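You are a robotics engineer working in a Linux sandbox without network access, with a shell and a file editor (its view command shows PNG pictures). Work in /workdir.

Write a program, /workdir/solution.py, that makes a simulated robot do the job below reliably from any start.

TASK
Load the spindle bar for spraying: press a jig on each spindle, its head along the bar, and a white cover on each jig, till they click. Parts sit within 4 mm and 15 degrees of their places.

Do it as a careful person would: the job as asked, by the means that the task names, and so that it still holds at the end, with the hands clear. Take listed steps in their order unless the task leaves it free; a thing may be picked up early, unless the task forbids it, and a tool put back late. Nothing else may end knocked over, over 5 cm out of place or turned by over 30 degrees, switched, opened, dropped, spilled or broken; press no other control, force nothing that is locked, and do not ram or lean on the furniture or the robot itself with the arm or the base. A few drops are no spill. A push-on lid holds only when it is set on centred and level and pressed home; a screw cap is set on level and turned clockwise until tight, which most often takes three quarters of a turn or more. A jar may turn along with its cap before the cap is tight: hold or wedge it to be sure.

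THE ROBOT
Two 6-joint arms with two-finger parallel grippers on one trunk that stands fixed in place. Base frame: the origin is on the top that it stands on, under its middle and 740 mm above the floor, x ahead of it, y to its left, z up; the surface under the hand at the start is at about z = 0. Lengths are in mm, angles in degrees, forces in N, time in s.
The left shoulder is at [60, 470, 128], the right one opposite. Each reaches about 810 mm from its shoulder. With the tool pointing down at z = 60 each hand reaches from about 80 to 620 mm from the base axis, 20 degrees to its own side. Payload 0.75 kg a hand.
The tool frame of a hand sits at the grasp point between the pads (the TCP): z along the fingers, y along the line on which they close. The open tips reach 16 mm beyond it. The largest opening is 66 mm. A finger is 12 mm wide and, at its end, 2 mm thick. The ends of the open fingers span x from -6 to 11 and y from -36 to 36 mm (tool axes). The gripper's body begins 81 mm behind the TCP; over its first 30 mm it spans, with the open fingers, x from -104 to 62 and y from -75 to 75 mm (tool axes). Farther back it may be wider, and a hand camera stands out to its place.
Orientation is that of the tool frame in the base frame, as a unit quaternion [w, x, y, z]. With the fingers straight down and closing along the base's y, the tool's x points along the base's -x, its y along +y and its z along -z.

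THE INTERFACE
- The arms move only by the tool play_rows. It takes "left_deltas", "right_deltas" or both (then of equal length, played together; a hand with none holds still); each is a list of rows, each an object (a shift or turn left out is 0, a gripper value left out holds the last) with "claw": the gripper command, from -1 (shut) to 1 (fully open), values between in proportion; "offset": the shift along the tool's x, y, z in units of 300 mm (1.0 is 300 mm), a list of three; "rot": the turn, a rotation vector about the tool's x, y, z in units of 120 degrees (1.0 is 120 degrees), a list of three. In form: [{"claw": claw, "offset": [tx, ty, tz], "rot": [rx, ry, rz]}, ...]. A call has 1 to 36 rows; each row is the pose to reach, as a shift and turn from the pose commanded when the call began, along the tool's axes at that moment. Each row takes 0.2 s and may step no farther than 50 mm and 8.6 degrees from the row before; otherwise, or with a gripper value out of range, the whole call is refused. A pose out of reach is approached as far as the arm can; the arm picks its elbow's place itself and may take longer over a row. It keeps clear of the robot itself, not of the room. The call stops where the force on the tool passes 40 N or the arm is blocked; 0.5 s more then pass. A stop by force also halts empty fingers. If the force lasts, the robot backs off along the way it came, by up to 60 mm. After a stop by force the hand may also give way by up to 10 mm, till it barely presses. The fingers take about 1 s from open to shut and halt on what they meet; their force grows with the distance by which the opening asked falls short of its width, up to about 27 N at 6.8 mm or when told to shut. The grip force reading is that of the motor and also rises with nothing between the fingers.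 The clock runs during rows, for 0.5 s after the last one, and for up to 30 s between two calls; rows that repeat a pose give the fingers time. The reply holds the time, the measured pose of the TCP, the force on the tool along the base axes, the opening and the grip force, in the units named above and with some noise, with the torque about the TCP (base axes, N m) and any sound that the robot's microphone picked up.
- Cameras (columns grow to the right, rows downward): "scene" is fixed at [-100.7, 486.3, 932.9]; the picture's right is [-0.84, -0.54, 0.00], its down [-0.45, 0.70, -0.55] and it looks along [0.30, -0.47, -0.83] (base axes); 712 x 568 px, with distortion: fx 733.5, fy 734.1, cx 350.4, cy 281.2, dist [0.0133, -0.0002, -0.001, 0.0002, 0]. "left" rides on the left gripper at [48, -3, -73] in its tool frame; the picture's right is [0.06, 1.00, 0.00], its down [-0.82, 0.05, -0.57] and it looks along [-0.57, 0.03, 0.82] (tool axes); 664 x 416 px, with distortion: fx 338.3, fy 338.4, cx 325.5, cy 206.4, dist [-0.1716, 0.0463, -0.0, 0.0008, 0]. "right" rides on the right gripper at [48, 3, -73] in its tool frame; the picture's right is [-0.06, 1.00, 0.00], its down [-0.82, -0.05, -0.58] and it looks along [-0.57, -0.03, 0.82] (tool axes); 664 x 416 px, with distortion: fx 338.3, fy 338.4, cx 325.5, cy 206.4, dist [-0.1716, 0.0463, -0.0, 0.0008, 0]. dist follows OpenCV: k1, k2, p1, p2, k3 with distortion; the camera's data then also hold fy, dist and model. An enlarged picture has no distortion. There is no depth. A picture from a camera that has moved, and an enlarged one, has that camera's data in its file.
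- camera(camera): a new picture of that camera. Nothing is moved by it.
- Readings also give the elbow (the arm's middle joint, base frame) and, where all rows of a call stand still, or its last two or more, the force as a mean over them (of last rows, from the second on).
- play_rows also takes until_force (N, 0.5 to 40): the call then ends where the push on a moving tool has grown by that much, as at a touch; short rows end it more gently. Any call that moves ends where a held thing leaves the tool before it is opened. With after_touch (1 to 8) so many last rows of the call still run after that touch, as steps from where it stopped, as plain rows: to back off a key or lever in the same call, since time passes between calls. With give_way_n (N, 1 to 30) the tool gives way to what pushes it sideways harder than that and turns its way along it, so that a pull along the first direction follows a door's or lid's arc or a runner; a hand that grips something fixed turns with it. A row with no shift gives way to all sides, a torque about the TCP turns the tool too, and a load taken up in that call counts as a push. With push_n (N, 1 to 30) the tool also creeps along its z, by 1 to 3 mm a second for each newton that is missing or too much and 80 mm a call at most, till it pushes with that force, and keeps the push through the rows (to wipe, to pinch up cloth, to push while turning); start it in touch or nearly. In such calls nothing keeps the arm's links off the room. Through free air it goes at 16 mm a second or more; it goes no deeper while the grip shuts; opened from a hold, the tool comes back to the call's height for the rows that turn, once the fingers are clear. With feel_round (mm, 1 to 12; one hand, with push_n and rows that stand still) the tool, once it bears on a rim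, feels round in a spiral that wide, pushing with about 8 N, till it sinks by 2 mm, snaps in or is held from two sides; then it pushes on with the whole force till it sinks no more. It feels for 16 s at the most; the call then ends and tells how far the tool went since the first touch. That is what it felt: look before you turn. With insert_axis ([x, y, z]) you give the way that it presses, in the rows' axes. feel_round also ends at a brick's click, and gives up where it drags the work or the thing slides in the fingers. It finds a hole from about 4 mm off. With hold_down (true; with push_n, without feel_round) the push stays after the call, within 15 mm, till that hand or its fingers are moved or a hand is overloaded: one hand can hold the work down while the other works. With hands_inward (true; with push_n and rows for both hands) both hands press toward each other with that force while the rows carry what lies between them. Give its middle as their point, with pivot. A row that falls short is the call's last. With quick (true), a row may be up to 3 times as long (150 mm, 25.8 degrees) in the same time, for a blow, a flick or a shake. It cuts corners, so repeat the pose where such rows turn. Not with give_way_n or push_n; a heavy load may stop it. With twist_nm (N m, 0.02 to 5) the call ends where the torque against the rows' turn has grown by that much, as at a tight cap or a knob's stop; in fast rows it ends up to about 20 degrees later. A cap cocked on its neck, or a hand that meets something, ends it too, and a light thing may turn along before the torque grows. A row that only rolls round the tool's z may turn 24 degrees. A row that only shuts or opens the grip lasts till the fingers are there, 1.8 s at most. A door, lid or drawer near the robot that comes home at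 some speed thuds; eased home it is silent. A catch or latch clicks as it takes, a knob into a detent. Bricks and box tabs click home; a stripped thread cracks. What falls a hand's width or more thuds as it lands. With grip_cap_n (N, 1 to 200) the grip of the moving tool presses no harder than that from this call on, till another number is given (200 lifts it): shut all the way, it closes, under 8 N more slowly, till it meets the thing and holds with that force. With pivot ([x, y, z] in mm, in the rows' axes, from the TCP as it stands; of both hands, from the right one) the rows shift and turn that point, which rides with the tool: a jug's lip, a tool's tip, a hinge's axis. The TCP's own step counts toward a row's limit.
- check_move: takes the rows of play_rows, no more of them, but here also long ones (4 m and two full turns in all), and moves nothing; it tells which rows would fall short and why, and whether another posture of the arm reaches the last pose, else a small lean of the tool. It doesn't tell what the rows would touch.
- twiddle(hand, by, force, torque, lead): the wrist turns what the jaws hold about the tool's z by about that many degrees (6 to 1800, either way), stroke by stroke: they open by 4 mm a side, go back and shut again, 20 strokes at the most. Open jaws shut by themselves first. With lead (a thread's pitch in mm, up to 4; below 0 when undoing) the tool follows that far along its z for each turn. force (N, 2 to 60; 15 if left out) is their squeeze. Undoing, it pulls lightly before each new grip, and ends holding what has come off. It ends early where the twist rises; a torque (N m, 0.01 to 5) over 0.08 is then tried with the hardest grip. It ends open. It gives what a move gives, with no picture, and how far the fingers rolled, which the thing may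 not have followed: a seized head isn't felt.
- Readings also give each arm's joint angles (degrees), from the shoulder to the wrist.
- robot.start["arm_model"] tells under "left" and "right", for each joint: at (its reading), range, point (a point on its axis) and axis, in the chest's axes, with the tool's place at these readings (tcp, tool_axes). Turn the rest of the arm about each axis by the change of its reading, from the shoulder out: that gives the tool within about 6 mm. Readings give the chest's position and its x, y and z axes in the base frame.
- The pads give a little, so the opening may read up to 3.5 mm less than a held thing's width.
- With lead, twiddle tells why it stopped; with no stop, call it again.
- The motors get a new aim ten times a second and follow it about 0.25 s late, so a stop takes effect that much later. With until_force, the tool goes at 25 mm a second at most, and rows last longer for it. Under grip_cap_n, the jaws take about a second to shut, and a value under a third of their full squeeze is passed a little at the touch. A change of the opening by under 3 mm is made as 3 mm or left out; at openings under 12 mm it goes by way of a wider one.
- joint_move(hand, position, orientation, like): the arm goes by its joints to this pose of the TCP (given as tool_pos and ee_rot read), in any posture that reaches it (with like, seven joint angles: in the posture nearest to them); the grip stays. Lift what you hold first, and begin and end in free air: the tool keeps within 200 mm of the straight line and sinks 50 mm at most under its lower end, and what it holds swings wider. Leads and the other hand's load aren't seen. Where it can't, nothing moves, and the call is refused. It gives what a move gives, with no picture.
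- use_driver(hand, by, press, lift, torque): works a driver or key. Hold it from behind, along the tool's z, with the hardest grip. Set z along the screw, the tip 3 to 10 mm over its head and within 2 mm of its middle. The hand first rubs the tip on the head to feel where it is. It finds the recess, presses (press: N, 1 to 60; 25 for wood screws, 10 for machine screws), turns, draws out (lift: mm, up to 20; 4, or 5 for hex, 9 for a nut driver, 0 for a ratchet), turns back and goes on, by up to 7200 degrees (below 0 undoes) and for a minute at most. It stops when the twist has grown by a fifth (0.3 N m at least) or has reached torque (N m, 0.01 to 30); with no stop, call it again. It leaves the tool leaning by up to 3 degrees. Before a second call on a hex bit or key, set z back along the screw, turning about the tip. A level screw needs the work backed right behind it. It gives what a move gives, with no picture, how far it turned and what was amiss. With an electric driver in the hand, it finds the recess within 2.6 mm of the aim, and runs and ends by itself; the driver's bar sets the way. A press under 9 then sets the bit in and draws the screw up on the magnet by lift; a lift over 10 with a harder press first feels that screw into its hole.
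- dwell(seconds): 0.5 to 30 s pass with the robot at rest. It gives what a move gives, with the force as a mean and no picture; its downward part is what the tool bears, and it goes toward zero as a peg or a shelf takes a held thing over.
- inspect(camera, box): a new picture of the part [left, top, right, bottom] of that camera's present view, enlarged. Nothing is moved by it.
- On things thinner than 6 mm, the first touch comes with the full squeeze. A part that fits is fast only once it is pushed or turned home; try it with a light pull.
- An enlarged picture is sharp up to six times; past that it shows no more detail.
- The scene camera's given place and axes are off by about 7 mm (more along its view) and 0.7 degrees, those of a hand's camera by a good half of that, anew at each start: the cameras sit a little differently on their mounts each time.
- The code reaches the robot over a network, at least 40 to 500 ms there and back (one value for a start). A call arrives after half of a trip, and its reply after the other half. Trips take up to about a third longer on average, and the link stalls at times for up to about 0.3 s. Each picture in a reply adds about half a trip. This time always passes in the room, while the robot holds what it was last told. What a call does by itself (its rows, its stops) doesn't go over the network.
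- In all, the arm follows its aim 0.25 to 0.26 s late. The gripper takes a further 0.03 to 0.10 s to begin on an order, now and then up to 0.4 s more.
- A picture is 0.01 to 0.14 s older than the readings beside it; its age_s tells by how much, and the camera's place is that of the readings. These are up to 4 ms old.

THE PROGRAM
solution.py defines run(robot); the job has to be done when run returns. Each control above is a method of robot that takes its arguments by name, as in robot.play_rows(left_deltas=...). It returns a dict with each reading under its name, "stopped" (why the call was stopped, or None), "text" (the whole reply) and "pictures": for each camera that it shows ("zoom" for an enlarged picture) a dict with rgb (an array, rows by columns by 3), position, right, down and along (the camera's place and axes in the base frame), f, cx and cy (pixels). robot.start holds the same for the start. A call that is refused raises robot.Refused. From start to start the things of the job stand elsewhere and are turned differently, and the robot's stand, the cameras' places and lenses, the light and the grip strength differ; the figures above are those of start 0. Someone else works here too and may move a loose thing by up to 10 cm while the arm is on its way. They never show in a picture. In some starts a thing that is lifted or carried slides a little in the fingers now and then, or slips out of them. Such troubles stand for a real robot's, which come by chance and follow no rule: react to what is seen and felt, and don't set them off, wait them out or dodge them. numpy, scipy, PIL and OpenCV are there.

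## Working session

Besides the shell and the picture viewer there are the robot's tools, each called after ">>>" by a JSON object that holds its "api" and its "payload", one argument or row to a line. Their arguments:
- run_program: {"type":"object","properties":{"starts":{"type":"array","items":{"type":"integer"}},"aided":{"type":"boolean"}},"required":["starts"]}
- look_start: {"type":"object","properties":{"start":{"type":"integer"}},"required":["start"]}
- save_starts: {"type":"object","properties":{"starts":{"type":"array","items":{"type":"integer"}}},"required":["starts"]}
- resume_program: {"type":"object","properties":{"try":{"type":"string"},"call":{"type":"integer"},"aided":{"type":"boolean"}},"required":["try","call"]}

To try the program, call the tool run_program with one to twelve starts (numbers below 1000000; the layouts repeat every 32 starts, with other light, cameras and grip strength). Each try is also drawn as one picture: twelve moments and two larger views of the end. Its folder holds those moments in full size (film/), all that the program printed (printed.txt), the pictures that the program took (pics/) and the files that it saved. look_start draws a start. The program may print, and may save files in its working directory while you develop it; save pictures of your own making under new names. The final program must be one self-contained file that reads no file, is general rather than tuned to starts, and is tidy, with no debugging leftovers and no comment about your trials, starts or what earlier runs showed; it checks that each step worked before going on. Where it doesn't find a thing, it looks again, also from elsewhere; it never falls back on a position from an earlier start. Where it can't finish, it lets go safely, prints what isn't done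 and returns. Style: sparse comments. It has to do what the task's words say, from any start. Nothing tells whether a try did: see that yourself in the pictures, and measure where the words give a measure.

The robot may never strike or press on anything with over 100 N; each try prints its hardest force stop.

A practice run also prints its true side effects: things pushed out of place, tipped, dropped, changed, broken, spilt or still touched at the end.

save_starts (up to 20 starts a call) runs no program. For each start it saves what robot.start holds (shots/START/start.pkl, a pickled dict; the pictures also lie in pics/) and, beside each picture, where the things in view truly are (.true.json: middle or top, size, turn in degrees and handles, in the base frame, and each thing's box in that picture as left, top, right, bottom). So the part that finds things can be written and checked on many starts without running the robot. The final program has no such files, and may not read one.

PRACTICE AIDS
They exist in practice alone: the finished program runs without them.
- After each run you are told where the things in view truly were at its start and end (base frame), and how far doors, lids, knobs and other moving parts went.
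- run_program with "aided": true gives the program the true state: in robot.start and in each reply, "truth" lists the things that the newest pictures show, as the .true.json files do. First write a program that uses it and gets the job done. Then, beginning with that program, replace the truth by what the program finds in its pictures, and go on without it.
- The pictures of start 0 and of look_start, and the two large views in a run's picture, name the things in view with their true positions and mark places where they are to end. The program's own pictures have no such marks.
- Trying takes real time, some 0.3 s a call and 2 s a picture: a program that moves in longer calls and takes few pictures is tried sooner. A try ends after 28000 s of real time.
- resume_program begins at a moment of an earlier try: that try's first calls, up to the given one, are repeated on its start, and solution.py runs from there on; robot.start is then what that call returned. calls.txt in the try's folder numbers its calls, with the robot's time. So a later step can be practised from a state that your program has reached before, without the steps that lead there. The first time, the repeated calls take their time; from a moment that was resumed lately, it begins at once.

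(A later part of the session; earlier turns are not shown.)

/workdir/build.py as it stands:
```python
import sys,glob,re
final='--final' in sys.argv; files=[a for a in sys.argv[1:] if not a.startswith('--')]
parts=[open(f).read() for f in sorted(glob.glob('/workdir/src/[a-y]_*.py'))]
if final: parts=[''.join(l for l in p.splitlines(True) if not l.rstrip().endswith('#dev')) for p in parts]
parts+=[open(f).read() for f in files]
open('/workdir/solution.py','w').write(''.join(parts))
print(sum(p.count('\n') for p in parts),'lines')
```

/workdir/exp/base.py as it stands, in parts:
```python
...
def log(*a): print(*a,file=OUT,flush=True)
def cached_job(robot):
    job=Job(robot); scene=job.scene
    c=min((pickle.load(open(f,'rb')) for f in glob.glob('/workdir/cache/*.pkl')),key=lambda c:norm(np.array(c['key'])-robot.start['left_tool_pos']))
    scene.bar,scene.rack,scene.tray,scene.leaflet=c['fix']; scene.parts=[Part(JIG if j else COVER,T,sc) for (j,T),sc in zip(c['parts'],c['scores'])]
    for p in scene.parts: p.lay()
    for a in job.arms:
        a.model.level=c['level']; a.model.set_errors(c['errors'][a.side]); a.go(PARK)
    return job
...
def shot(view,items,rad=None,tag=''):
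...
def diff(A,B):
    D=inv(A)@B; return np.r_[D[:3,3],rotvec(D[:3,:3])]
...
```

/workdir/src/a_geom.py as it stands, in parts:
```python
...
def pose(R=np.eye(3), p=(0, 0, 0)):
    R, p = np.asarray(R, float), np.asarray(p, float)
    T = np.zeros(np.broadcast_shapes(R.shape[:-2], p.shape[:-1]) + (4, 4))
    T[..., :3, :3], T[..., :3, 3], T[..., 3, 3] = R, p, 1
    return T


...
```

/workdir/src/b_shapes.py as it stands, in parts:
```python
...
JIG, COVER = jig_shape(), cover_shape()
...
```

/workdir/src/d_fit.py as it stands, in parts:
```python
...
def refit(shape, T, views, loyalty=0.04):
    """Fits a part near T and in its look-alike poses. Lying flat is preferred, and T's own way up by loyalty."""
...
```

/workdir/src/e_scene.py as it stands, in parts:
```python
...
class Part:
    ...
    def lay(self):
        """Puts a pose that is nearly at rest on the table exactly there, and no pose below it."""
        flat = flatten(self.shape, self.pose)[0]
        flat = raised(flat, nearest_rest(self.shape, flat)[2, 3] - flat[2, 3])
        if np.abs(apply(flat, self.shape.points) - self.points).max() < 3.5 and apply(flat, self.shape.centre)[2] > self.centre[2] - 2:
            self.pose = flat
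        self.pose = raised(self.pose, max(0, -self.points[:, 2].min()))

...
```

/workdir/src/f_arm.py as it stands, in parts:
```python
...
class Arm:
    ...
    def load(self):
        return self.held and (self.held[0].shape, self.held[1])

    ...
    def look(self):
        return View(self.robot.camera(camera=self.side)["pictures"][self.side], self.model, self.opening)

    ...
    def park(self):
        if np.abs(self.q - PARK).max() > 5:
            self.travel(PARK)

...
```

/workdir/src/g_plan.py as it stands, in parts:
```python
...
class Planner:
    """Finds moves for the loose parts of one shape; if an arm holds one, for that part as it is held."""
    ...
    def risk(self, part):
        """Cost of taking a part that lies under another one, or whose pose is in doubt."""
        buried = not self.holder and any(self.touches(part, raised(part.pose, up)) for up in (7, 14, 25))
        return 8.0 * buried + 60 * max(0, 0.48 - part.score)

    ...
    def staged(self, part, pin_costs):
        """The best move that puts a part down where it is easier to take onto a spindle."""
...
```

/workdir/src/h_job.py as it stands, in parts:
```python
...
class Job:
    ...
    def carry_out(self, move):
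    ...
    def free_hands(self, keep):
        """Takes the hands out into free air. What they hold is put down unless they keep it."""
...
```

```bash
cd /workdir && cat src/g_plan.py
```

```text
# ---------------------------------------------------------------- grasps and rests

# A tool pose in a part's axes, the width between the fingers there, and whether the part can be mounted so.
# A nudge is a grasp that is off centre or askew: the closing fingers draw the part into the grasp called centred.
Grasp = collections.namedtuple("Grasp", "pose width cost mounts centred", defaults=[None])


class Grasps:
    def __init__(self, rows):
        self.rows = list(rows)
        self.poses, self.widths, self.costs, self.mounts = (np.array([row[k] for row in self.rows]) for k in range(4))
        self.nudges = np.array([row.centred is not None for row in self.rows])

    def above_table(self, T, slack=0.0):
        """Which grasps of a part at T keep the hand off the table."""
        good = np.zeros(len(self.poses), bool)
        for width in np.unique(self.widths):
            good[self.widths == width] = table_clearance(T @ self.poses[self.widths == width], width + slack) > 1.2
        return good


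def grasp_rows(shape, point, frame, lean, depth, width, cost, mounts, nudges=False):
    """Both ways round, the hand leans in over a point of the part with its fingertips by depth beyond it."""
    beyond = (depth - 6 * abs(np.sin(np.radians(lean)))) / np.cos(np.radians(lean))
    for flip in spin(2, [0, 180]):
        hand = pose(spin(1, lean) @ flip) @ shift([0, 0, beyond] - FINGER_TIP)
        T = pose(frame, point) @ hand
        # Seen end on, a cover doesn't tell how it lies in the fingers.
        end_on = ramp(abs(T[0, :3] @ SIGHT), 0.8, 0.94) if shape is COVER else 0
        if end_on == 1 or clearance(T, width + 8, shape.points[::2]) < 2.5:
            continue
        grasp = Grasp(T, width, cost + 4 * end_on + 2 * (shape is JIG and T[2, 0] > 0.3 and T[2, 3] < 60), mounts)
        yield grasp
        for sign, (aside, yaw) in itertools.product((-1, 1), [(10, 0), (min(20, 28 - width / 2), 0), (0, 20), (0, 38)] * nudges):
            T = pose(frame, point) @ pose(spin(2, sign * yaw), (0, sign * aside, 0)) @ hand
            span = next((span for span in range(int(width), 59, 2) if clearance(T, span + 4, shape.points[::2]) > 2), None)
            if span:
                yield Grasp(T, span, abs(lean) / 30 + yaw / 20, False, grasp)


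def jig_grasps():
    """Across the socket from any side, across the neck, across the head from above, and at need from its crown to a wall's edge."""
    sideways = np.array([[0, 1, 0], [0, 0, -1], [-1, 0, 0]], float)
    for height, roll, lean, depth in itertools.product((12, 19, 26, 32), range(0, 360, 15), (-45, -30, -15, 0, 15, 27, 35, 42), (5, 9)):
        cost = abs(height - 26) / 8 + 2 * abs(np.sin(np.radians(roll))) + (depth < 9) / 2
        yield from grasp_rows(JIG, (0, 0, height), spin(2, roll) @ sideways, lean, depth, 12, cost, True, (height, roll % 180, depth) == (26, 0, 5))
    for roll, lean in itertools.product((0, 180), (-30, -15, 0, 10)):
        yield from grasp_rows(JIG, (0, 3.2, 51), spin(2, roll) @ sideways, lean, 7, 10.5, 3, True)
    for x, lean in itertools.product((-17, 17), range(-45, 46, 15)):
        yield from grasp_rows(JIG, (x, 0, 86), spin(1, 180), lean, 8, 20, 2 + abs(lean) / 30, True)
    for x, lean, (roll, z, depth, width) in itertools.product((-22, 22), range(-60, 61, 15), [(90, 84, 5, 32), (-90, 89, 4, 22)]):
        yield from grasp_rows(JIG, (x, 0, z), spin(0, roll), lean, depth, width, 12 + abs(lean) / 30, False)


def cover_grasps():
    """Across the walls from the crown or the open side; and from the walls' edges to the crown, the deeper the better."""
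    edgewise = [(90, 1, 10.5, 28.8, 0), (70, -1.2, 3, 33.2, 2), (90, 1, 5, 29, 4), (90, 0, -5.5, 29, 30)]
    for x, lean in itertools.product((0, -12, 12, -26, 26), range(-60, 61, 15)):
        cost, ear = abs(x) / 8 + abs(lean) / 30, 2.6 * (abs(x) > 20)
        for depth, extra in ((9, 0), (4, 1)) if not ear else ():
            yield from grasp_rows(COVER, (x, 0, 2), spin(1, 180), lean, depth, 24.2, cost + extra, abs(lean) < 50, x == 0)
            yield from grasp_rows(COVER, (x, 0, -4), np.eye(3), lean, depth, 24.2, cost + extra, False, x == 0)
        for sign, (roll, z, depth, width, extra) in itertools.product((-1, 1), edgewise):
            frame = spin(0, sign * roll) @ spin(1, 180)
            yield from grasp_rows(COVER, (x, 0, z - ear / 2), frame, lean, depth, width + ear, cost + extra + ear, False, x == 0 and extra > 2)


def pressing(point, yaws, leans):
    """Tool poses that set the fingertips on a point from above."""
    return np.array([pose(spin(2, yaw) @ spin(1, 180 + lean), point) @ shift([5 * np.sign(lean), 0, 0] - FINGER_TIP)
                     for yaw in yaws for lean in leans])


JIG.grasps, COVER.grasps = Grasps(jig_grasps()), Grasps(cover_grasps())


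def tipped(shape, rest, a, b, angle):
    """A rest turned about the line from a to b on the table; let go there, the part falls back."""
    T = shift(*a, 0) @ pose(rot(angle * unit([*np.subtract(b, a), 0]))) @ shift(-a[0], -a[1], 0) @ rest
    return [raised(T, -apply(T, shape.points)[:, 2].min()), rest]


# Ways to put a part on the table: its pose when it is let go, and the pose that it then takes.
FACE_DOWN, FACE_UP = pose(spin(0, 87), (0, 50, 6.4)), pose(spin(0, -90), (0, -50, 10.5))
JIG.rests = np.array([[FACE_DOWN] * 2, [FACE_UP] * 2] + [
    tipped(JIG, rest, (s * x, 50), (s * 31, -35), -s * angle)
    for angle in (30, 55) for rest, x in ((FACE_DOWN, 0), (FACE_UP, 31)) for s in (-1, 1)])
JIG.rest_costs = [0, 0] + [5] * 4 + [9] * 4
STANDING, ON_CROWN = shift(0, 0, 15.8), pose(spin(0, 180), (0, 0, 15.5))
LYING, ON_END = pose(spin(0, [-90, 90]), (0, 0, 12.1)), pose(spin(1, [-90, 90]), (0, 0, 36.1))
COVER.rests = np.array([[rest] * 2 for rest in (STANDING, *LYING, *ON_END, ON_CROWN)])
COVER.rest_costs = [0, 0, 0, 0, 0, 20]
SPOTS = (pose(p=grid(np.arange(120, 361, 40), np.arange(-360, 401, 40), [0]))[:, None] @ pose(spin(2, np.arange(0, 360, 30)))).reshape(-1, 4, 4)
SHARED_SPOT = np.array([240.0, 0, 0])


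# ---------------------------------------------------------------- planning

EASY_LIMITS = LIMITS + [[4, -4], [2, -4], [10, -3], [6, -6], [4, -4], [6, -6]]


class Move:
    """An arm takes a part and lets it go at goal: on a spindle, or on the table, where it comes to rest. A nudge has no goal."""

    def __init__(self, cost, arm=None, part=None, grasp=None, goal=None, pin=None, rest=None):
        self.cost, self.arm, self.part, self.grasp = cost, arm, part, grasp
        self.goal, self.pin, self.rest = goal, pin, rest


def strain(arm, poses):
    """Cost of an arm's way in to these tool poses and up from them; infinite where it can't go."""
    q = arm.model.solve(np.array([poses, poses @ shift(0, 0, -STANDOFF), raised(poses, LIFT)]))
    spare = room(q, EASY_LIMITS).min(0)
    return np.where((spare > 0) & (np.ptp(q, axis=0).max(-1) < 40), 10 / (np.abs(spare) + 5), np.inf)


@functools.lru_cache(maxsize=None)
def spot_strains(arm, shape, rest):
    """The grasps that can mount a part from this rest, and their costs at each spot."""
    T, grasps = shape.rests[rest, 1], shape.grasps
    good = np.flatnonzero(grasps.mounts & grasps.above_table(T, WIDE))
    costs = [strain(arm, SPOTS @ T @ grasps.poses[grasp]) + grasps.costs[grasp] for grasp in good]
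    return good, np.reshape(costs, (len(good), len(SPOTS))).astype(np.float32)


def crowding(T, width, cloud, picking=True):
    """Cost of how close the hand passes things on its way in to T and up from it, and the opening to have there."""
    options = [(np.inf, width + NARROW)]
    cloud = cloud[norm(cloud - apply(T, [0, 0, -120]), axis=1) < 215]
    for opening, extra in ((width + NARROW, 2.5), (width + WIDE, 0)):
        if picking and table_clearance(T, opening) < 1.2:
            break
        least = 8.0
        for leg in [(T @ shift(0, 0, -back), opening) for back in (0, 15, 30, STANDOFF)] + [(raised(T, up), width) for up in (LIFT / 2, LIFT)]:
            least = min(least, clearance(*leg, cloud, limit=8.0))
            if least < -1.5:
                return min(options)
        options.append((extra + (8 - least) / 1.5 + 4 * max(0, 2 - least), opening))
    return min(options)


class Planner:
    """Finds moves for the loose parts of one shape; if an arm holds one, for that part as it is held."""

    def __init__(self, scene, arms, shape):
        self.scene, self.arms, self.shape, self.grasps = scene, arms, shape, shape.grasps
        self.parts = [part for part in scene.of(shape) if part.pin is None]
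        self.holder = next((arm for arm in arms if arm.held and arm.held[0].shape is shape), None)
        if self.holder:
            part, in_hand = self.holder.held
            self.parts = [part]
            mounts = shape is JIG or (abs(in_hand[1, 1]) > 0.9 and in_hand[2, 2] < -0.5)
            self.grasps = Grasps(self.grasps.rows + [Grasp(inv(in_hand), self.holder.opening, np.inf, mounts)])
        self.to_come = scene.jigs_to_come()
        self.clouds = {part: scene.cloud(part) for part in self.parts}
        self.goals = [(pin, scene.place(shape, pin) @ turn) for pin in scene.open_pins(shape) for turn in HALF_TURNS]
        self.pins = [pin for pin, _ in self.goals]
        self.mounting = np.array([[np.where(self.grasps.mounts & self.grasps.above_table(goal), strain(arm, goal @ self.grasps.poses), np.inf)
                                   for _, goal in self.goals] for arm in arms]).reshape(len(arms), len(self.goals), len(self.grasps.poses))
        self.known = {}

    def crowding(self, part, T, grasp, picking=True, later=False):
        """With later, also the jigs that are still to be mounted are in the way."""
        if self.holder and T is part.pose:
            return 0.0
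        key = part, T.tobytes(), grasp, picking, later
            cloud = np.vstack([self.clouds[part], self.to_come]) if later else self.clouds[part]
            self.known[key] = crowding(T @ self.grasps.poses[grasp], self.grasps.widths[grasp], cloud, picking)[0]

    def picking(self, part, T, nudges=False):
        """Cost of each grasp, or each nudge, for each arm, apart from crowding."""
        costs = np.full((len(self.arms), len(self.grasps.poses)), np.inf)
        if self.holder and T is part.pose:
            costs[self.arms.index(self.holder), -1] = 0
            return costs
        good = self.grasps.above_table(T, NARROW) & (self.grasps.nudges == nudges)
        costs[:, good] = [strain(arm, T @ self.grasps.poses[good]) + self.grasps.costs[good] for arm in self.arms]
        for failed in self.scene.failed:
            moved, turned = gap(T @ self.grasps.poses, failed)
            costs += 2 * np.exp(-moved / 25) * (1 + 3 * np.exp(-turned / 20))
        return costs

    def best_pick(self, part, T=None, later=False):
        T = part.pose if T is None else T
        return cheapest(self.picking(part, T), lambda _, grasp: self.crowding(part, T, grasp, later=later), 600)

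    def hemmed_in(self):
        """For loose parts near the bar: the open spindles on which a jig would make them hard to take."""
        found = {}
        seats = {pin: self.scene.place(JIG, pin) for pin in self.scene.open_pins(JIG)}
        for part in self.parts:
            if seats and not self.holder and self.scene.behind_bar(part.centre) > -200:
                column = np.vstack([part.points[::3] + up * UP for up in range(0, 140, 10)])
                pins = {pin for pin, seat in seats.items() if JIG.distance(apply(inv(seat), column)).min() < 6}
                index, cost = self.best_pick(part)
                if cost > 12:
                    pins |= {pin for pin, seat in seats.items() if norm(seat[:2, 3] - part.centre[:2]) < 140}
                elif self.best_pick(part, later=True)[1] > cost + 3:
                    T, width = part.pose @ self.grasps.poses[index[1]], self.grasps.widths[index[1]]
                    pins |= {pin for pin, seat in seats.items() if crowding(T, width, apply(seat, JIG.points))[0] > 4}
                if pins:
                    found[part] = np.isin(range(6), list(pins))
        return found

    def touches(self, part, T):
        """Whether the part at T would meet another loose one."""
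        return any(self.shape.distance(apply(inv(T), other.points)).min() < 1.2 for other in self.scene.parts
                   if other is not part and other.pin is None and norm(other.centre - T[:3, 3]) < 200)

    def risk(self, part):
        """Cost of taking a part that lies under another one, or whose pose is in doubt."""
        buried = not self.holder and any(self.touches(part, raised(part.pose, up)) for up in (7, 14, 25))
        return 8.0 * buried + 60 * max(0, 0.48 - part.score)

    def direct(self, part, T, pin_costs, later=False):
        """The best move that takes a part from T onto a spindle."""
        costs = self.picking(part, T)[:, None] + self.mounting + pin_costs[self.pins, None]
        costs[:, [self.touches(part, goal) for _, goal in self.goals]] = np.inf
        index, cost = cheapest(costs, lambda _, goal, grasp: self.crowding(part, T, grasp, True, later)
                               + self.crowding(part, self.goals[goal][1], grasp, False, later), 3000)
        if index is None:
            return Move(np.inf)
        pin, goal = self.goals[index[1]]
        return Move(cost, self.arms[index[0]], part, self.grasps.rows[index[2]], goal, pin)

    def staged(self, part, pin_costs):
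        """The best move that puts a part down where it is easier to take onto a spindle."""
        picks = self.picking(part, part.pose)
        limit = self.best_pick(part)[1] + 8
        for grasp in np.flatnonzero(picks.min(0) < limit):
            picks[:, grasp] += self.crowding(part, part.pose, grasp)
        picks[picks >= limit] = np.inf
        cloud = self.clouds[part]
        things = cKDTree(cloud[cloud[:, 2] < 60, :2])
        best = Move(np.inf)
        for k, (release, rest) in enumerate(self.shape.rests):
            usable = np.where(self.grasps.above_table(raised(release, 2.5 * bool(self.holder))), picks, np.inf)
            options = [np.unravel_index(flat, picks.shape) for flat in np.argsort(usable, axis=None)[:16] if np.isfinite(usable.flat[flat])]
            if not options or usable.min() + 5 + self.shape.rest_costs[k] > best.cost:
                continue
            footprints = apply(SPOTS @ rest, self.shape.points[::len(self.shape.points) // 25])[..., :2]
            free = things.query(footprints, distance_upper_bound=30)[0].min(1) > 20
            spots = SPOTS[free]
            onward = detour = 25 + pin_costs[self.pins].min(initial=99) + norm(spots[:, :3, 3] - SHARED_SPOT, axis=1) / 25
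            for arm, mounting in zip(self.arms, (self.mounting + pin_costs[self.pins, None]).min(1, initial=np.inf)):
                good, costs = spot_strains(arm, self.shape, k)
                onward = np.minimum(onward, (costs[:, free] + mounting[good, None]).min(0, initial=np.inf))
            costs = np.array([picks[arm, grasp] + strain(self.arms[arm], spots @ release @ self.grasps.poses[grasp]) for arm, grasp in options])
            costs += onward + norm(spots[:, :3, 3] - part.centre, axis=1) / 300 + 5 + 3 * part.moves + self.shape.rest_costs[k]

            @functools.lru_cache(maxsize=None)
            def hindrance(spot):
                return max(0, min(detour[spot], self.direct(part, spots[spot] @ rest, pin_costs, self.shape is COVER).cost) - onward[spot])

            def extra(option, spot):
                close = self.crowding(part, spots[spot] @ release, options[option][1], False)
                return close if np.isinf(close) else close + hindrance(spot)

            index, cost = cheapest(np.where(costs < best.cost, costs, np.inf), extra, 150)
            if cost < best.cost:
                arm, grasp = options[index[0]]
                best = Move(cost, self.arms[arm], part, self.grasps.rows[grasp], spots[index[1]] @ release, rest=spots[index[1]] @ rest)
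        return best

    def nudged(self, part):
        """The best move that only draws a part along the table, to where it is easier to take."""
        def drawn(grasp):
            return part.pose @ self.grasps.poses[grasp] @ inv(self.grasps.rows[grasp].centred.pose)

        @functools.lru_cache(maxsize=None)
        def onward(key):
            T = np.reshape(key, (4, 4))
            level = np.abs(T[2] - part.pose[2]) @ [20, 20, 20, 1] < 3
            return self.best_pick(part, T)[1] if level and self.shape.distance(apply(inv(T), self.clouds[part])).min() > 0 else np.inf

        def extra(_, grasp):
            close = self.crowding(part, part.pose, grasp)
            return close if np.isinf(close) else close + onward(tuple(drawn(grasp).round(3).flat))

        index, cost = cheapest(self.picking(part, part.pose, True), extra, 600)
        if index is None:
            return Move(np.inf)
        return Move(cost + 10 + 3 * part.moves, self.arms[index[0]], part, self.grasps.rows[index[1]], rest=drawn(index[1]))

    def pin_costs(self):
        """Spindles that many parts can reach are kept for later."""
        parts = [part for part in self.scene.of(self.shape) if part.pin is None and not (self.holder and part in self.parts)]
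        demand = np.zeros(6)
        for part in parts:
            reachable = np.isfinite(self.picking(part, part.pose)[:, None] + self.mounting).any((0, 2))
            demand[list(itertools.compress(self.pins, reachable))] += 1
        return 0.7 * (demand - demand[demand > 0].min(initial=6)).clip(0)

    def best_move(self, parts, mount, hemmed):
        """The best move of any of these parts; without mount they are only put down elsewhere."""
        moves, shared = [Move(np.inf)], self.pin_costs()
        pin_costs = {part: shared + 60 * sum(pins for other, pins in hemmed.items() if other is not part) for part in parts}

        def offer(part, move):
            move.cost += self.risk(part)
            moves.append(move)

        for part in parts if mount else []:
            offer(part, self.direct(part, part.pose, pin_costs[part]))
        for part in parts:
            picking = self.best_pick(part)[1]
            if min(move.cost for move in moves) > picking + self.risk(part) + 8:
                offer(part, self.staged(part, shared if part in hemmed else pin_costs[part]))
            if min(move.cost for move in moves) > 15 + self.risk(part) and picking > 11:
                offer(part, self.nudged(part))
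        return min(moves, key=lambda move: move.cost)


def next_move(scene, arms):
    """Jigs come before covers; a cover is only moved early if it is in the way, or if the jigs would hem it in."""
    jigs, covers = Planner(scene, arms, JIG), Planner(scene, arms, COVER)
    if covers.holder or not jigs.goals:
        return covers.best_move(covers.parts, not jigs.goals, {})
    hemmed = {**jigs.hemmed_in(), **covers.hemmed_in()}
    move = jigs.best_move(jigs.parts, True, hemmed)
    if move.cost > 12 and not jigs.holder:
        awkward = [jig for jig in jigs.parts if jigs.best_pick(jig)[1] > 6]
        early = [cover for cover in covers.parts if cover in hemmed
                 or (not cover.moves and any(norm(cover.centre - jig.centre) < 110 for jig in awkward))]
        move = min(move, covers.best_move(early, False, {}), key=lambda option: option.cost)
    return move
```

```bash
cd /workdir && cat src/h_job.py
```

```text
# ---------------------------------------------------------------- the job

JIG.entry, COVER.entry = PIN_TOP - SEAT_HEIGHT, 100 + 15.8 - COVER_HEIGHT     # where, over its place, a part first meets
# Ways in which a part may turn and slide between the pads.
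SLIPS = np.array([pose(spin(1, turn) @ spin(0, roll), (slide, 0, 10)) @ shift(0, 0, -10)
                  for turn, roll in [(0, 0), (0, -15), (0, 15)] + [(sign * turn, 0) for turn in range(15, 91, 15) for sign in (-1, 1)]
                  for slide in (0, -8, 8)])
# Offsets to try, along the bar and toward its front. A part that sits up is pushed to the back, so the front comes first.
TRIES = np.array([(0, 0.7), (0, 2.5), (2.5, 1.5), (-2.5, 1.5), (0, -1), (0, 4.5), (4, 3.5), (-4, 3.5), (3, -1.5), (-3, -1.5)])


class Job:
    def __init__(self, robot):
        self.scene = Scene()
        self.arms = [Arm(robot, side, self.scene) for side in SIDES]
        self.random = np.random.default_rng(0)
        self.in_doubt = True        # whether things may lie otherwise than the scene has them
        self.touched = False        # whether anything has been handled since the last survey
        self.toured = False

    def tour(self):
        """Pictures of the whole table, each time from other places."""
        views, scatter = [], self.toured * np.array([5, 2, 3, 5, 4, 12])
        self.toured = True
        for arm in self.arms:
            arm.park()
        for arm in self.arms:
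            for q in SURVEY:
                q = np.clip(q + self.random.normal(0, scatter), *EASY_LIMITS.T)
                with contextlib.suppress(NoWay):
                    arm.travel(q if arm.side == "left" else q * MIRROR, 66, needed=False)
                    views.append(arm.look())
            arm.park()
            views.append(arm.look())
        return views

    def survey(self):
        first, models = self.scene.bar is None, [arm.model for arm in self.arms]
        views = self.tour()
        if first and calibrate(models, views) < 400:
            views += self.tour()
            calibrate(models, views)
        self.scene.read(views)
        if first:
            level = self.scene.level()
            for model in models:
                model.level = level
                model.set_errors(model.errors)
        for part in self.scene.loose:
            part.lay()
        self.in_doubt = self.touched = False
        log('SURVEY', len(views), ' '.join(f"{p.shape.name[0]}{p.centre.round().astype(int).tolist() if p.pin is None else p.pin}{p.score:.2f}" for p in self.scene.parts))  #dev

    def examine(self, move, opening):
        """Looks at the part from aside and from the way in. Returns whether the move still fits it."""
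        arm, part = move.arm, move.part
        T = part.pose @ move.grasp.pose
        views = []
        rolls = sorted((-90, 90, -55, 55), key=lambda roll: abs(arm.model.solve(T)[5] - roll) - 3 * abs(roll))
        for back, roll in itertools.product((STANDOFF + 35, STANDOFF + 10), rolls):
            with contextlib.suppress(NoWay):
                arm.travel(arm.model.solve(T @ pose(spin(2, roll), (0, 0, -back))), 66, needed=False)
                views.append(arm.look())
                break
        arm.travel(arm.model.solve(T @ shift(0, 0, -STANDOFF)), opening)
        views.append(arm.look())
        both = refit(part.shape, part.pose, views)[0]
        # The last view shares its errors with the grasp, so it has the last word.
        found, score = fit(part.shape, both, views[-1:], CLOSE, (4, 2.5))
        moved = part.shape.displacement(part.pose, found)
        log(' examine', len(views), diff(part.pose, both), diff(both, found), round(score, 2)); [shot(v, [(part.shape, T)], tag='pre') for v, T in zip(views[::-1], (found, both))]  #dev
        if score < (SURE if moved < 8 else PLAIN):
            raise Lost(f"a {part.shape.name} isn't where it was")
        part.pose, part.score = found, max(score, part.score)
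        return moved < 8

    def approach(self, arm, T):
        """Brings the fingertips exactly to T; they may just touch something there."""
        self.touched = True
        arm.reach(T, until_force=25)
        arm.settle(T)
        if arm.bears:
            log('  bears', diff(T, arm.tool), arm.force)  #dev
            if norm(apply(arm.tool, FINGER_TIP) - apply(T, FINGER_TIP)) > 3:
                raise Trouble("the fingers have met something")
            arm.reach(raised(arm.tool, 0.5), learn=False)

    def straddle(self, move):
        """Lines the open fingers up just before the part, then goes in."""
        x, _, z = (apply(inv(move.grasp.pose), move.part.shape.points) - FINGER_TIP).T
        for back in (np.clip(3 - z[np.abs(x) < 8].min(), 10, 30), 0):
            self.approach(move.arm, move.part.pose @ move.grasp.pose @ shift(0, 0, -back))

    def pick_up(self, move):
        arm, part = move.arm, move.part
        self.straddle(move)
        T = part.pose @ move.grasp.pose; before = diff(T, arm.tool), arm.force  #dev
        arm.grip(0)
        log(' grasp', *before, 'opening', arm.opening, move.grasp.width, diff(T, arm.tool), arm.force)  #dev
        if abs(arm.opening - move.grasp.width) > 4:
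            raise Lost(f"the fingers didn't close on a {part.shape.name} as planned")
        arm.held = part, inv(arm.tool) @ part.pose
        arm.leave()
        self.check_hold(arm)

    def nudge(self, move):
        arm, part = move.arm, move.part
        self.straddle(move)
        arm.grip(move.grasp.centred.width + 1)
        log(' nudged', diff(part.pose @ move.grasp.pose, arm.tool), arm.force, arm.opening)  #dev
        part.pose, part.moves = arm.tool @ inv(move.grasp.centred.pose), part.moves + 1
        part.lay()
        arm.back_out()

    def check_hold(self, arm):
        """Finds the held part in a new picture, which it returns."""
        part, in_hand = arm.held
        view = arm.look()
        if arm.opening < 5:
            raise Lost(f"a {part.shape.name} has left the fingers")
        found, score = fit(part.shape, view.tool @ in_hand, [view], CLOSE)
        first = score  #dev
        if score < PLAIN:
            other, other_score = best_fit(part.shape, view.tool @ SLIPS @ in_hand, [view])
            if other_score > score + 0.12:
                found, score = other, other_score
        log(' in hand', diff(view.tool @ in_hand, found), round(first, 2), round(score, 2), arm.opening); shot(view, [(part.shape, found)], tag='held')  #dev
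        if score > LIKELY:
            arm.held = part, inv(view.tool) @ found
        if score < SURE:
            raise Trouble(f"it isn't clear how a {part.shape.name} lies in the fingers")
        return view

    def deliver(self, arm, move=None):
        """Brings the held part to its goal, which is chosen anew if the part lies otherwise in the hand than planned."""
        part = arm.held[0]

        def as_planned():
            return move is not None and part.shape.displacement(arm.held[1], inv(move.grasp.pose)) < 7

        for _ in range(4):
            if not as_planned():
                part.pose = arm.tool @ arm.held[1]
                move = next_move(self.scene, self.arms)
                if move.part is None:
                    return self.set_aside(arm)
                log(' REPLAN', move.pin if move.rest is None else (move.rest[:2, 3], move.goal[2, :3]), round(move.cost, 1))  #dev
            arm.travel(arm.model.solve(raised(move.goal, LIFT + 5) @ inv(arm.held[1])))
            self.check_hold(arm)
            if as_planned():
                break
        if move.pin is None:
            self.put_down(move)
        else:
            self.mount(move)

    def put_down(self, move):
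        arm, part = move.arm, move.part
        # Where the hand would meet the table, it is turned as planned and the part a little otherwise.
        poses = blend(move.goal @ inv(arm.held[1]), move.goal @ inv(move.grasp.pose), np.linspace(0, 1, 6))
        heights = apply(poses @ arm.held[1], part.shape.points)[..., 2].min(1)
        poses[:, 2, 3] += heights[0] - heights
        drops = np.maximum(0, 1 - table_clearance(poses, arm.opening))
        best = np.argmin(drops + np.linspace(0, 1.5, 6) - 5 * np.minimum(0, room(arm.model.solve(poses))))
        T = raised(poses[best], drops[best])
        for up in (10, 0):
            arm.reach(raised(T, up))
            arm.settle(raised(T, up), tries=2)
        log(' down', diff(T, arm.tool), arm.force, round(table_clearance(arm.tool, arm.opening), 1), round(apply(arm.tool @ arm.held[1], part.shape.points)[:, 2].min(), 1))  #dev
        arm.held, part.pose, part.moves = None, move.rest, part.moves + 1
        width = arm.opening
        # The fingers part in steps, so that a tipped part sinks back on the lower one.
        for wider in (7, 16, 26) if abs(T[2, 1]) > 0.4 or gap(move.goal, move.rest)[1] > 5 else (WIDE,):
            arm.grip(width + wider)
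            if table_clearance(T, width + wider) < 0.5:
                arm.reach(raised(T, 0.5 - table_clearance(T, width + wider)), learn=False)
        arm.leave()

    def aim(self, move):
        """The goal as a picture from right above it shows it."""
        arm = move.arm
        view = self.check_hold(arm)
        if move.part.shape is COVER:
            return move.goal
        view.hide(apply(view.tool @ arm.held[1], JIG.points[JIG.points[:, 2] < 40]))
        T = self.scene.bar @ shift(PINS[move.pin], 0, 0)
        found, score = fit(SPINDLE, T, [view], (0.1, 0.1, 0.1, 1.5, 1.5, 0.5), (4, 2.5))
        log(' target', diff(T, found)[:3], round(score, 2))  #dev
        return shift((found - T)[:3, 3] * [1, 1, 0] * (score > 0.5)) @ move.goal

    def thread(self, move):
        """Lowers the held part over what it goes on; where it sits up on that or slides off it, it tries round about."""
        arm, entry, bar = move.arm, move.part.shape.entry, self.scene.bar
        for along, forth in TRIES:
            arm.reach(raised(move.goal, entry + 10) @ inv(arm.held[1]))
            goal = shift(bar[:3, :2] @ [along, -forth * np.sign(bar[0, 1])]) @ self.aim(move)
            T = goal @ inv(arm.held[1])
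            arm.reach(raised(T, entry + 5))
            arm.settle(raised(T, entry + 5), point=arm.held[1][:3, 3])
            state(arm, goal, 'above')  #dev
            for height in (entry + 1, entry - 3, entry - 11):
                arm.reach(raised(T, height), learn=height > entry)
            state(arm, goal, 'in')  #dev
            x, y, z = (arm.tool @ arm.held[1] - goal)[:3, 3]
            if z < entry - 6.5 and (move.part.shape is COVER or np.hypot(x, y) < 3.2):
                return T
        arm.reach(raised(T, LIFT))
        raise Trouble(f"a {move.part.shape.name} doesn't go on")

    @staticmethod
    def push(arm, point, most):
        """Pushes straight down on a point, harder and harder, till it clicks."""
        command, start = arm.command, arm.tool[2, 3]
        for force in range(4, most + 1, 4):
            if arm.clicked or arm.force[2] > most - 2 or arm.tool[2, 3] < start - 9:
                break
            if arm.play([command + arm.lead_for(-force * UP, point)] * 3):
                break
            log('   F', force, arm.force, round(arm.tool[2, 3] - start, 1))  #dev
        arm.anchor()

    def mount(self, move):
        arm, part = move.arm, move.part
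        T = self.thread(move)
        arm.heard -= {"snap", "click"}
        for height in (10, 3, 0):
            if arm.glide(raised(T, height), learn=False):
                break
        state(arm, move.goal, 'down')  #dev
        self.push(arm, (arm.tool @ arm.held[1])[:3, 3], 32)
        state(arm, move.goal, 'pushed')  #dev
        opening = crowding(arm.tool, arm.opening, self.scene.cloud(part), False)[1]
        arm.held, part.pose, part.pin = None, move.goal, move.pin
        part.home, part.pressed, part.was_home = arm.clicked, False, False
        arm.grip(opening + 2)
        arm.reach(arm.tool @ shift(0, 0, -STANDOFF), learn=False)
        self.check_seat(arm, part)

    def check_seat(self, arm, part):
        """A part is home if it has clicked, or if it had before and is still just in its place."""
        view = arm.look()
        found, score = best_fit(part.shape, [part.pose @ shift(x, 0, 0) for x in (0, -6, 6)], [view], (3, 3, 20, 2, 2, 6))
        log(' seat', arm.clicked, diff(part.pose, found), round(score, 2)); shot(view, [(part.shape, found)], tag='after')  #dev
        miss = part.shape.displacement(part.pose, found) if score > SURE else np.inf
        part.home = arm.clicked or (part.was_home and miss < 4)
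        if not part.home and miss > 9:
            raise Lost(f"a {part.shape.name} isn't on as it should be")
        if part.shape is JIG and score > PLAIN:
            self.scene.note_turn(part, found)

    def press_home(self, part):
        """Presses on a part's crown with the fingertips."""
        part.pressed = True
        crown = apply(part.pose, [0, 0, part.shape.high[2]])
        yaw = rotvec(self.scene.bar[:3, :3])[2]
        poses, cloud = pressing(crown, (yaw - 90, yaw + 90), range(-40, 41, 10)), self.scene.cloud(part)
        costs = np.array([strain(arm, poses) + angle_between(poses[:, :3, 2], -UP) / 20 for arm in self.arms])
        index, _ = cheapest(costs, lambda _, k: crowding(poses[k], 22, cloud)[0], 40)
        if index is None:
            raise NoWay(f"no way to press a {part.shape.name}")
        arm, T = self.use(self.arms[index[0]]), poses[index[1]]
        log('PRESS', arm.side, part.shape.name, part.pin, gname(inv(part.pose) @ T))  #dev
        arm.travel(arm.model.solve(raised(T, 40)), 32)
        self.approach(arm, raised(T, 10))
        arm.heard -= {"snap", "click"}
        arm.glide(T, learn=False)
        self.push(arm, crown, 32)
        part.home = arm.clicked
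        arm.reach(raised(T, 40), learn=False)
        self.check_seat(arm, part)

    def use(self, arm):
        for other in self.arms:
            if other is not arm:
                other.park()
        return arm

    def carry_out(self, move):
        arm, part = self.use(move.arm), move.part
        T = part.pose @ move.grasp.pose
        opening = crowding(T, move.grasp.width, self.scene.cloud(part))[1]
        log('MOVE', arm.side, part.shape.name, part.centre, move.pin if move.rest is None else (move.rest[:2, 3], 'NUDGE' if move.goal is None else move.goal[2, :3]), round(move.cost, 1), gname(move.grasp.pose), opening, arm.reply['clock'])  #dev
        try:
            if self.examine(move, opening):
                (self.nudge if move.goal is None else self.pick_up)(move)
        except Trouble:
            self.scene.failed.append(T)
            raise
        if arm.held:
            self.deliver(arm, move)

    def set_aside(self, arm):
        """Puts the held part down on free table, whichever way up it is."""
        part, in_hand = arm.held
        cloud = self.scene.cloud(part)
        leans = pose(spin(1, range(135, 226, 15)))
        leans[:, 2, 3] = 1.5 - np.minimum(apply(leans @ in_hand, part.shape.points)[..., 2].min(1), table_clearance(leans, arm.opening + WIDE))
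        poses = (SPOTS[:, None] @ leans).reshape(-1, 4, 4)
        space = cKDTree(cloud[:, :2]).query(apply(poses @ in_hand, part.shape.centre)[:, :2], distance_upper_bound=100)[0]
        costs = strain(arm, poses) + poses[:, 2, 3] / 10 - np.minimum(space, 100) / 5
        index, _ = cheapest(costs, lambda k: crowding(poses[k], arm.opening, cloud, False)[0], 300)
        if index is None:
            raise NoWay(f"no room to put a {part.shape.name} down")
        log('ASIDE', poses[index][:3, 3], poses[index][:3, 2])  #dev
        arm.travel(arm.model.solve(raised(poses[index], LIFT)))
        arm.glide(poses[index], learn=False, until_force=12)
        part.pose, arm.held, self.in_doubt = arm.tool @ in_hand, None, True
        arm.back_out()

    def listen(self, arm):
        """A thud tells that something has fallen, a pop that something near the hand has come off."""
        if "pop" in arm.heard:
            for part in self.scene.mounted:
                if norm(part.centre - arm.tool[:3, 3]) < 250 and part is self.scene.topmost(part.pin):
                    part.home, part.pressed, part.was_home = False, False, part.home or part.was_home
        self.in_doubt |= bool(arm.heard & {"pop", "thud"})
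        arm.heard.clear()

    def step(self):
        """Does the next thing. Returns whether there was one."""
        for arm in self.arms:
            self.listen(arm)
            if arm.held:
                self.deliver(arm)
                return True
        if self.in_doubt:
            self.survey()
        for part in self.scene.mounted:
            if not part.home and part is self.scene.topmost(part.pin):
                if not part.pressed:
                    self.press_home(part)
                    return True
                part.pin = None     # it won't click as it sits, so it is put on anew
        move = next_move(self.scene, self.arms)
        if move.part is not None:
            self.carry_out(move)
        return move.part is not None

    def free_hands(self, keep):
        """Takes the hands out into free air. What they hold is put down unless they keep it."""
        for arm in self.arms:
            if arm.held:
                arm.grip(0)
                if arm.opening < 5:
                    arm.held, self.in_doubt = None, True
            with contextlib.suppress(Trouble):
                arm.back_out()
            if arm.held and not keep:
                with contextlib.suppress(Trouble):
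                    self.set_aside(arm)

    def missing(self):
        """What isn't done."""
        done = {(part.shape, part.pin) for part in self.scene.mounted if part.home or self.scene.topmost(part.pin).home}
        return [f"{shape.name} on spindle {pin + 1}" for pin in range(6) for shape in (JIG, COVER) if (shape, pin) not in done]

    def work(self):
        troubles = idle = 0     # since the last step that worked
        for _ in range(120):
            try:
                if self.step():
                    troubles = idle = 0
                    continue
                idle += 1
                if idle > 3 or not (self.touched or self.missing()):
                    return
                self.in_doubt = True
            except Trouble as trouble:
                print("Trouble:", trouble)
                log('TROUBLE', type(trouble).__name__, trouble)  #dev
                troubles += 1
                if troubles > 9:
                    return
                self.in_doubt |= not isinstance(trouble, NoWay) or troubles % 3 == 0
                self.free_hands(keep=troubles % 3 > 0)


def run(robot):
    job = Job(robot)
    try:
        job.work()
    finally:
        job.free_hands(keep=False)
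        for arm in job.arms:
            with contextlib.suppress(Trouble):
                arm.park()
    missing = job.missing()
    print("Not done: " + ", ".join(missing) if missing else "All six jigs and covers are home.")
```

```bash
cd /workdir && ls cache | head -40 && cat > exp/head.py <<'EOF'

def run(robot):
    job=cached_job(robot); job.in_doubt=False
    orig=Planner.picking
    want=[None]
    def picking(self,part,T,nudges=False):
        c=orig(self,part,T,nudges)
        if self.shape is JIG and T is part.pose and not self.holder:
            c[:,~((self.grasps.widths==want[0])&(self.grasps.costs>=12)&~self.grasps.nudges)]=np.inf
        return c
    Planner.picking=picking
    done=set()
    for w in (32,22,32,22):
        want[0]=w
        pl=Planner(job.scene,job.arms,JIG)
        moves=[(pl.staged(p,np.zeros(6)),p) for p in pl.parts if id(p) not in done and pl.risk(p)<1]
        moves=[m for m,p in moves if m.part is not None]
        if not moves: log('none',w); continue
        m=min(moves,key=lambda m:m.cost); done.add(id(m.part))
        log('part up axis',m.part.pose[2,:3])
        try:
            job.carry_out(m)
            v=m.arm.look(); f,s=refit(JIG,m.part.pose,[v]); log('  after',diff(m.part.pose,f),round(s,2),m.arm.heard); shot(v,[(JIG,f)],tag='after'); m.part.pose=f; m.part.lay()
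        except Trouble as t:
            log('TROUBLE',t); job.free_hands(False)
    for a in job.arms: a.park()
EOF
python build.py exp/base.py exp/head.py && python -c "import solution"
```

```text
0.pkl
1.pkl
10.pkl
11.pkl
12.pkl
13.pkl
14.pkl
15.pkl
16.pkl
17.pkl
18.pkl
19.pkl
2.pkl
20.pkl
21.pkl
22.pkl
23.pkl
24.pkl
25.pkl
26.pkl
27.pkl
28.pkl
29.pkl
3.pkl
30.pkl
31.pkl
4.pkl
5.pkl
6.pkl
7.pkl
8.pkl
9.pkl
2038 lines
```

>>> {"api": "run_program", "payload": {
  "starts": [0,3]
}}

```text
start 0: the program ran to its end; ended at 78 s after 48 calls; force stops 0; side effects: none; picture: runs/038_start0/film.png
truly, at the start (base frame, mm): clean jig middle [356.0, 349.0, 8.0], turned -166.0 degrees; clean jig middle [158.0, 91.0, 8.0], turned 85.0 degrees; clean jig middle [346.0, -5.0, 8.0], turned -139.0 degrees; clean jig middle [191.0, 247.0, 8.0], turned -73.0 degrees; clean jig middle [265.0, 39.0, 12.0], turned -38.0 degrees; clean jig middle [346.0, 251.0, 8.0], turned 162.0 degrees; bare cover middle [109.0, -10.0, 12.0], turned -165.0 degrees; bare cover middle [375.0, 125.0, 12.0], turned 85.0 degrees; bare cover middle [185.0, -16.0, 12.0], turned -99.0 degrees; bare cover middle [396.0, -305.0, 12.0], turned 118.0 degrees; bare cover middle [182.0, -264.0, 12.0], turned 116.0 degrees; bare cover middle [243.0, -161.0, 20.0], turned -90.0 degrees; supply blister tray middle [285.0, -120.0, 8.0], turned -90.0 degrees; leaflet middle [587.0, 70.0, 133.0], turned -87.0 degrees
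truly, at the end (base frame, mm): clean jig middle [362.0, 399.0, 8.0], turned 90.0 degrees; clean jig middle [161.0, 79.0, 8.0], turned 120.0 degrees; clean jig middle [346.0, -5.0, 8.0], turned -139.0 degrees; clean jig middle [191.0, 247.0, 8.0], turned -73.0 degrees; clean jig middle [265.0, 39.0, 12.0], turned -38.0 degrees; clean jig middle [346.0, 251.0, 8.0], turned 162.0 degrees; bare cover middle [109.0, -10.0, 12.0], turned -165.0 degrees; bare cover middle [375.0, 125.0, 12.0], turned 85.0 degrees; bare cover middle [185.0, -16.0, 12.0], turned -99.0 degrees; bare cover middle [396.0, -305.0, 12.0], turned 118.0 degrees; bare cover middle [182.0, -264.0, 12.0], turned 116.0 degrees; bare cover middle [243.0, -161.0, 20.0], turned -90.0 degrees

start 3: the program ran to its end; ended at 75 s after 47 calls; force stops 0; side effects: none; picture: runs/038_start3/film.png
truly, at the start (base frame, mm): clean jig middle [257.0, 323.0, 8.0], turned 77.0 degrees; clean jig middle [302.0, 439.0, 8.0], turned 35.0 degrees; clean jig middle [138.0, 328.0, 8.0], turned 26.0 degrees; clean jig middle [124.0, 159.0, 8.0], turned 4.0 degrees; clean jig middle [335.0, 173.0, 8.0], turned -16.0 degrees; clean jig middle [187.0, 74.0, 8.0], turned -147.0 degrees; bare cover middle [272.0, -297.0, 12.0], turned 100.0 degrees; bare cover middle [97.0, -31.0, 12.0], turned 104.0 degrees; bare cover middle [192.0, -279.0, 12.0], turned -171.0 degrees; bare cover middle [340.0, -325.0, 12.0], turned 64.0 degrees; bare cover middle [46.0, -137.0, 12.0], turned -61.0 degrees; bare cover middle [202.0, -44.0, 12.0], turned 95.0 degrees; supply blister tray middle [235.0, -170.0, 8.0], turned -90.0 degrees; leaflet middle [566.0, -70.0, 133.0], turned -90.0 degrees
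truly, at the end (base frame, mm): clean jig middle [257.0, 323.0, 8.0], turned 77.0 degrees; clean jig middle [302.0, 439.0, 8.0], turned 35.0 degrees; clean jig middle [138.0, 328.0, 8.0], turned 26.0 degrees; clean jig middle [119.0, 161.0, 8.0], turned -61.0 degrees; clean jig middle [335.0, 173.0, 8.0], turned -16.0 degrees; clean jig middle [158.0, 79.0, 8.0], turned -30.0 degrees; bare cover middle [272.0, -297.0, 12.0], turned 100.0 degrees; bare cover middle [97.0, -31.0, 12.0], turned 104.0 degrees; bare cover middle [192.0, -279.0, 12.0], turned -171.0 degrees; bare cover middle [340.0, -325.0, 12.0], turned 64.0 degrees; bare cover middle [46.0, -137.0, 12.0], turned -61.0 degrees; bare cover middle [202.0, -44.0, 12.0], turned 95.0 degrees; scrap tray middle [350.0, 750.0, 15.0], turned -90.0 degrees
```

```bash
cd /workdir && cat runs/038_start0/log.txt; echo; cat runs/038_start3/log.txt
```

```text
part up axis [-0.   1.   0.1]
MOVE left jig [156.4  92.6   9. ] (array([116.7,  55. ]), array([0. , 1. , 0.1])) 18.5 tip[-22  -5  84] a[ 0. -1.  0.] x[1. 0. 0.] 44.0 2.9
 examine 2 [-0.  -1.4  1.3 -0.1 -0.1  0.2] [-0.  -0.2  0.1 -0.4  0.2  1.5] 0.85
[0][1] grasp [-0.4 -0.1  0.3  0.1 -0.3 -0.1] [ 0.2 -1.3  1.7] opening 29.1 32 [ 0.5 -0.3  1.3  0.1 -0.2  0.1] [-0.6  0.4  4.1]
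 in hand [ 0.2  1.5  0.1  1.5 -0.6  1. ] 0.86 0.86 29.1
[2] in hand [-0.   0.1 -0.  -0.   0.  -0.2] 0.85 0.85 28.8
[3] down [ 0.1  0.8  0.4 -0.1 -0.1  0.1] [ 0.8 -4.8 -0.6] 3.6 0.2
  after [ 0.7 -1.4  0.4 -0.1 -0.1  0.2] 0.85 set()
[4]none 22
part up axis [0.  1.  0.1]
MOVE left jig [355.2 349.6   9. ] (array([310., 400.]), array([0. , 1. , 0.1])) 18.8 tip[-22  -5  84] a[ 0. -1.  0.] x[1. 0. 0.] 44.0 39.3
 examine 2 [-0.3 -1.4 -0.4 -0.2 -0.  -0. ] [-0.   0.2  0.  -0.2  0.2  1.5] 0.84
[5][6] grasp [-0.3  0.4 -0.2 -0.1 -0.   0.2] [0.6 0.2 2.8] opening 29.1 32 [-1.  -0.2  0.3 -0.2 -0.5  0.2] [0.7 1.  4.6]
  leave [0.3 0.3 0.9] 2.9
 in hand [-0.2  0.3  0.1  0.7  0.   0.5] 0.82 0.82 29.1
[7] in hand [-0.1  0.  -0.   0.1  0.1  0.4] 0.84 0.84 29.1
[8] down [-0.1  2.1  0.4 -0.4 -0.1 -0.1] [-1.2 -0.2  0.8] 5.0 -0.2
  leave [-0.3  0.3  0.9] 0.5
  after [-0.  -1.4  1.8 -0.7  0.2  1.6] 0.83 set()
[9]none 22

part up axis [0.  1.  0.1]
MOVE left jig [125.9 159.6   9. ] (array([163.3, 185. ]), array([0. , 1. , 0.1])) 18.8 tip[-22  -5  84] a[ 0. -1.  0.] x[-1.  0.  0.] 44.0 5.2
 examine 2 [-0.4 -0.4  0.1 -0.2 -0.1 -0.2] [ 0.  -0.1 -0.  -0.3 -0.  -0.4] 0.77
[0][1] grasp [-0.   0.5 -0.7 -0.2  0.1  0.1] [-1.  0.  2.] opening 28.8 32 [ 0.6  1.2  0.5 -0.1  0.3  0.1] [-0.1 -0.9  5.1]
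  leave [-0.3  0.3  0.9] 0.7
 in hand [-0.6 -1.7 -1.6  0.4  0.9  1.8] 0.71 0.71 28.8
[2] in hand [ 0.2 -0.3 -0.   0.1  0.   0.1] 0.66 0.66 28.8
[3] down [0.  0.1 0.5 0.2 0.1 0. ] [-0.4  0.2 -0.1] 7.1 -0.2
  after [-0.2 -0.  -0.5 -0.1 -1.2 -0.2] 0.77 set()
[4]none 22
part up axis [-0.   1.   0.1]
MOVE left jig [189.2  74.    9. ] (array([185. , 123.3]), array([0. , 1. , 0.1])) 18.6 tip[22 -5 84] a[ 0. -1.  0.] x[-1.  0.  0.] 44.0 34.9
 examine 2 [ 0.4 -0.4  0.5 -0.2 -0.1 -0.1] [ 0.  -0.1 -0.  -0.3 -0.2 -1.2] 0.82
[5][6] grasp [-0.3 -0.5  0.6  0.1  0.2 -0. ] [-0.3 -0.8  1.5] opening 28.8 32 [-0.1 -0.5  0.9 -0.   0.3 -0. ] [ 0.4 -1.3  3.9]
 in hand [-1.6  2.7 -0.3  2.5  0.2 -0.9] 0.84 0.84 28.8
[7] in hand [-0.2  0.8 -0.2  0.6  0.2  0.2] 0.78 0.78 28.8
[8] down [-0.3 -0.4 -0.4 -0.   0.1 -0.1] [-0.8  0.   4.4] 5.1 1.2
  after [ 0.4 -0.5  0.8 -0.1  0.2 -0.1] 0.81 set()
[9]none 22
```

```bash
cd /workdir && python - <<'EOF'
import pickle,numpy as np
for n in range(32):
    c=pickle.load(open(f'cache/{n}.pkl','rb'))
    print(n,[round(T[2,1],1) for j,T in c['parts'] if j])
EOF
```

```text
0 [np.float64(1.0), np.float64(1.0), np.float64(1.0), np.float64(1.0), np.float64(1.0), np.float64(1.0)]
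1 [np.float64(1.0), np.float64(-1.0), np.float64(1.0), np.float64(1.0), np.float64(1.0), np.float64(1.0)]
2 [np.float64(1.0), np.float64(0.9), np.float64(-1.0), np.float64(1.0), np.float64(1.0), np.float64(0.0)]
3 [np.float64(1.0), np.float64(1.0), np.float64(1.0), np.float64(1.0), np.float64(1.0), np.float64(1.0)]
4 [np.float64(1.0), np.float64(0.8), np.float64(1.0), np.float64(1.0), np.float64(1.0), np.float64(-0.4)]
5 [np.float64(-1.0), np.float64(1.0), np.float64(-0.9), np.float64(1.0), np.float64(1.0), np.float64(1.0)]
6 [np.float64(1.0), np.float64(1.0), np.float64(1.0), np.float64(1.0), np.float64(1.0), np.float64(1.0)]
7 [np.float64(1.0), np.float64(1.0), np.float64(1.0), np.float64(1.0), np.float64(1.0), np.float64(1.0)]
8 [np.float64(1.0), np.float64(1.0), np.float64(1.0), np.float64(-0.0), np.float64(1.0), np.float64(1.0)]
9 [np.float64(1.0), np.float64(1.0), np.float64(1.0), np.float64(1.0), np.float64(1.0), np.float64(1.0)]
10 [np.float64(-1.0), np.float64(-1.0), np.float64(1.0), np.float64(0.9), np.float64(1.0), np.float64(1.0)]
11 [np.float64(-0.6), np.float64(1.0), np.float64(1.0), np.float64(1.0), np.float64(1.0), np.float64(1.0)]
12 [np.float64(1.0), np.float64(1.0), np.float64(1.0), np.float64(1.0), np.float64(1.0), np.float64(1.0)]
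13 [np.float64(1.0), np.float64(1.0), np.float64(1.0), np.float64(0.0), np.float64(1.0), np.float64(1.0)]
14 [np.float64(1.0), np.float64(1.0), np.float64(1.0), np.float64(-1.0), np.float64(-0.0), np.float64(1.0)]
15 [np.float64(1.0), np.float64(0.9), np.float64(1.0), np.float64(1.0), np.float64(1.0), np.float64(-1.0)]
16 [np.float64(1.0), np.float64(1.0), np.float64(1.0), np.float64(1.0), np.float64(1.0), np.float64(1.0)]
17 [np.float64(1.0), np.float64(1.0), np.float64(1.0), np.float64(-0.9), np.float64(1.0), np.float64(1.0)]
18 [np.float64(1.0), np.float64(-0.9), np.float64(1.0), np.float64(1.0), np.float64(1.0), np.float64(1.0)]
19 [np.float64(1.0), np.float64(-1.0), np.float64(-1.0), np.float64(-0.9), np.float64(1.0), np.float64(1.0)]
20 [np.float64(1.0), np.float64(-0.8), np.float64(1.0), np.float64(1.0), np.float64(0.0), np.float64(1.0)]
21 [np.float64(-0.6), np.float64(1.0), np.float64(1.0), np.float64(1.0), np.float64(1.0), np.float64(1.0)]
22 [np.float64(1.0), np.float64(0.6), np.float64(1.0), np.float64(1.0), np.float64(1.0), np.float64(0.1)]
23 [np.float64(-1.0), np.float64(1.0), np.float64(1.0), np.float64(1.0), np.float64(-0.5), np.float64(1.0)]
24 [np.float64(1.0), np.float64(1.0), np.float64(-1.0), np.float64(1.0), np.float64(1.0), np.float64(1.0)]
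25 [np.float64(1.0), np.float64(1.0), np.float64(1.0), np.float64(1.0), np.float64(1.0), np.float64(1.0)]
26 [np.float64(1.0), np.float64(1.0), np.float64(1.0), np.float64(1.0), np.float64(1.0), np.float64(1.0)]
27 [np.float64(1.0), np.float64(1.0), np.float64(1.0), np.float64(-0.8), np.float64(1.0), np.float64(1.0)]
28 [np.float64(1.0), np.float64(1.0), np.float64(0.8), np.float64(1.0), np.float64(1.0), np.float64(1.0)]
29 [np.float64(1.0), np.float64(1.0), np.float64(1.0), np.float64(1.0), np.float64(1.0), np.float64(1.0)]
30 [np.float64(1.0), np.float64(1.0), np.float64(1.0), np.float64(1.0), np.float64(-1.0), np.float64(1.0)]
31 [np.float64(0.9), np.float64(1.0), np.float64(-1.0), np.float64(1.0), np.float64(1.0), np.float64(1.0)]
```

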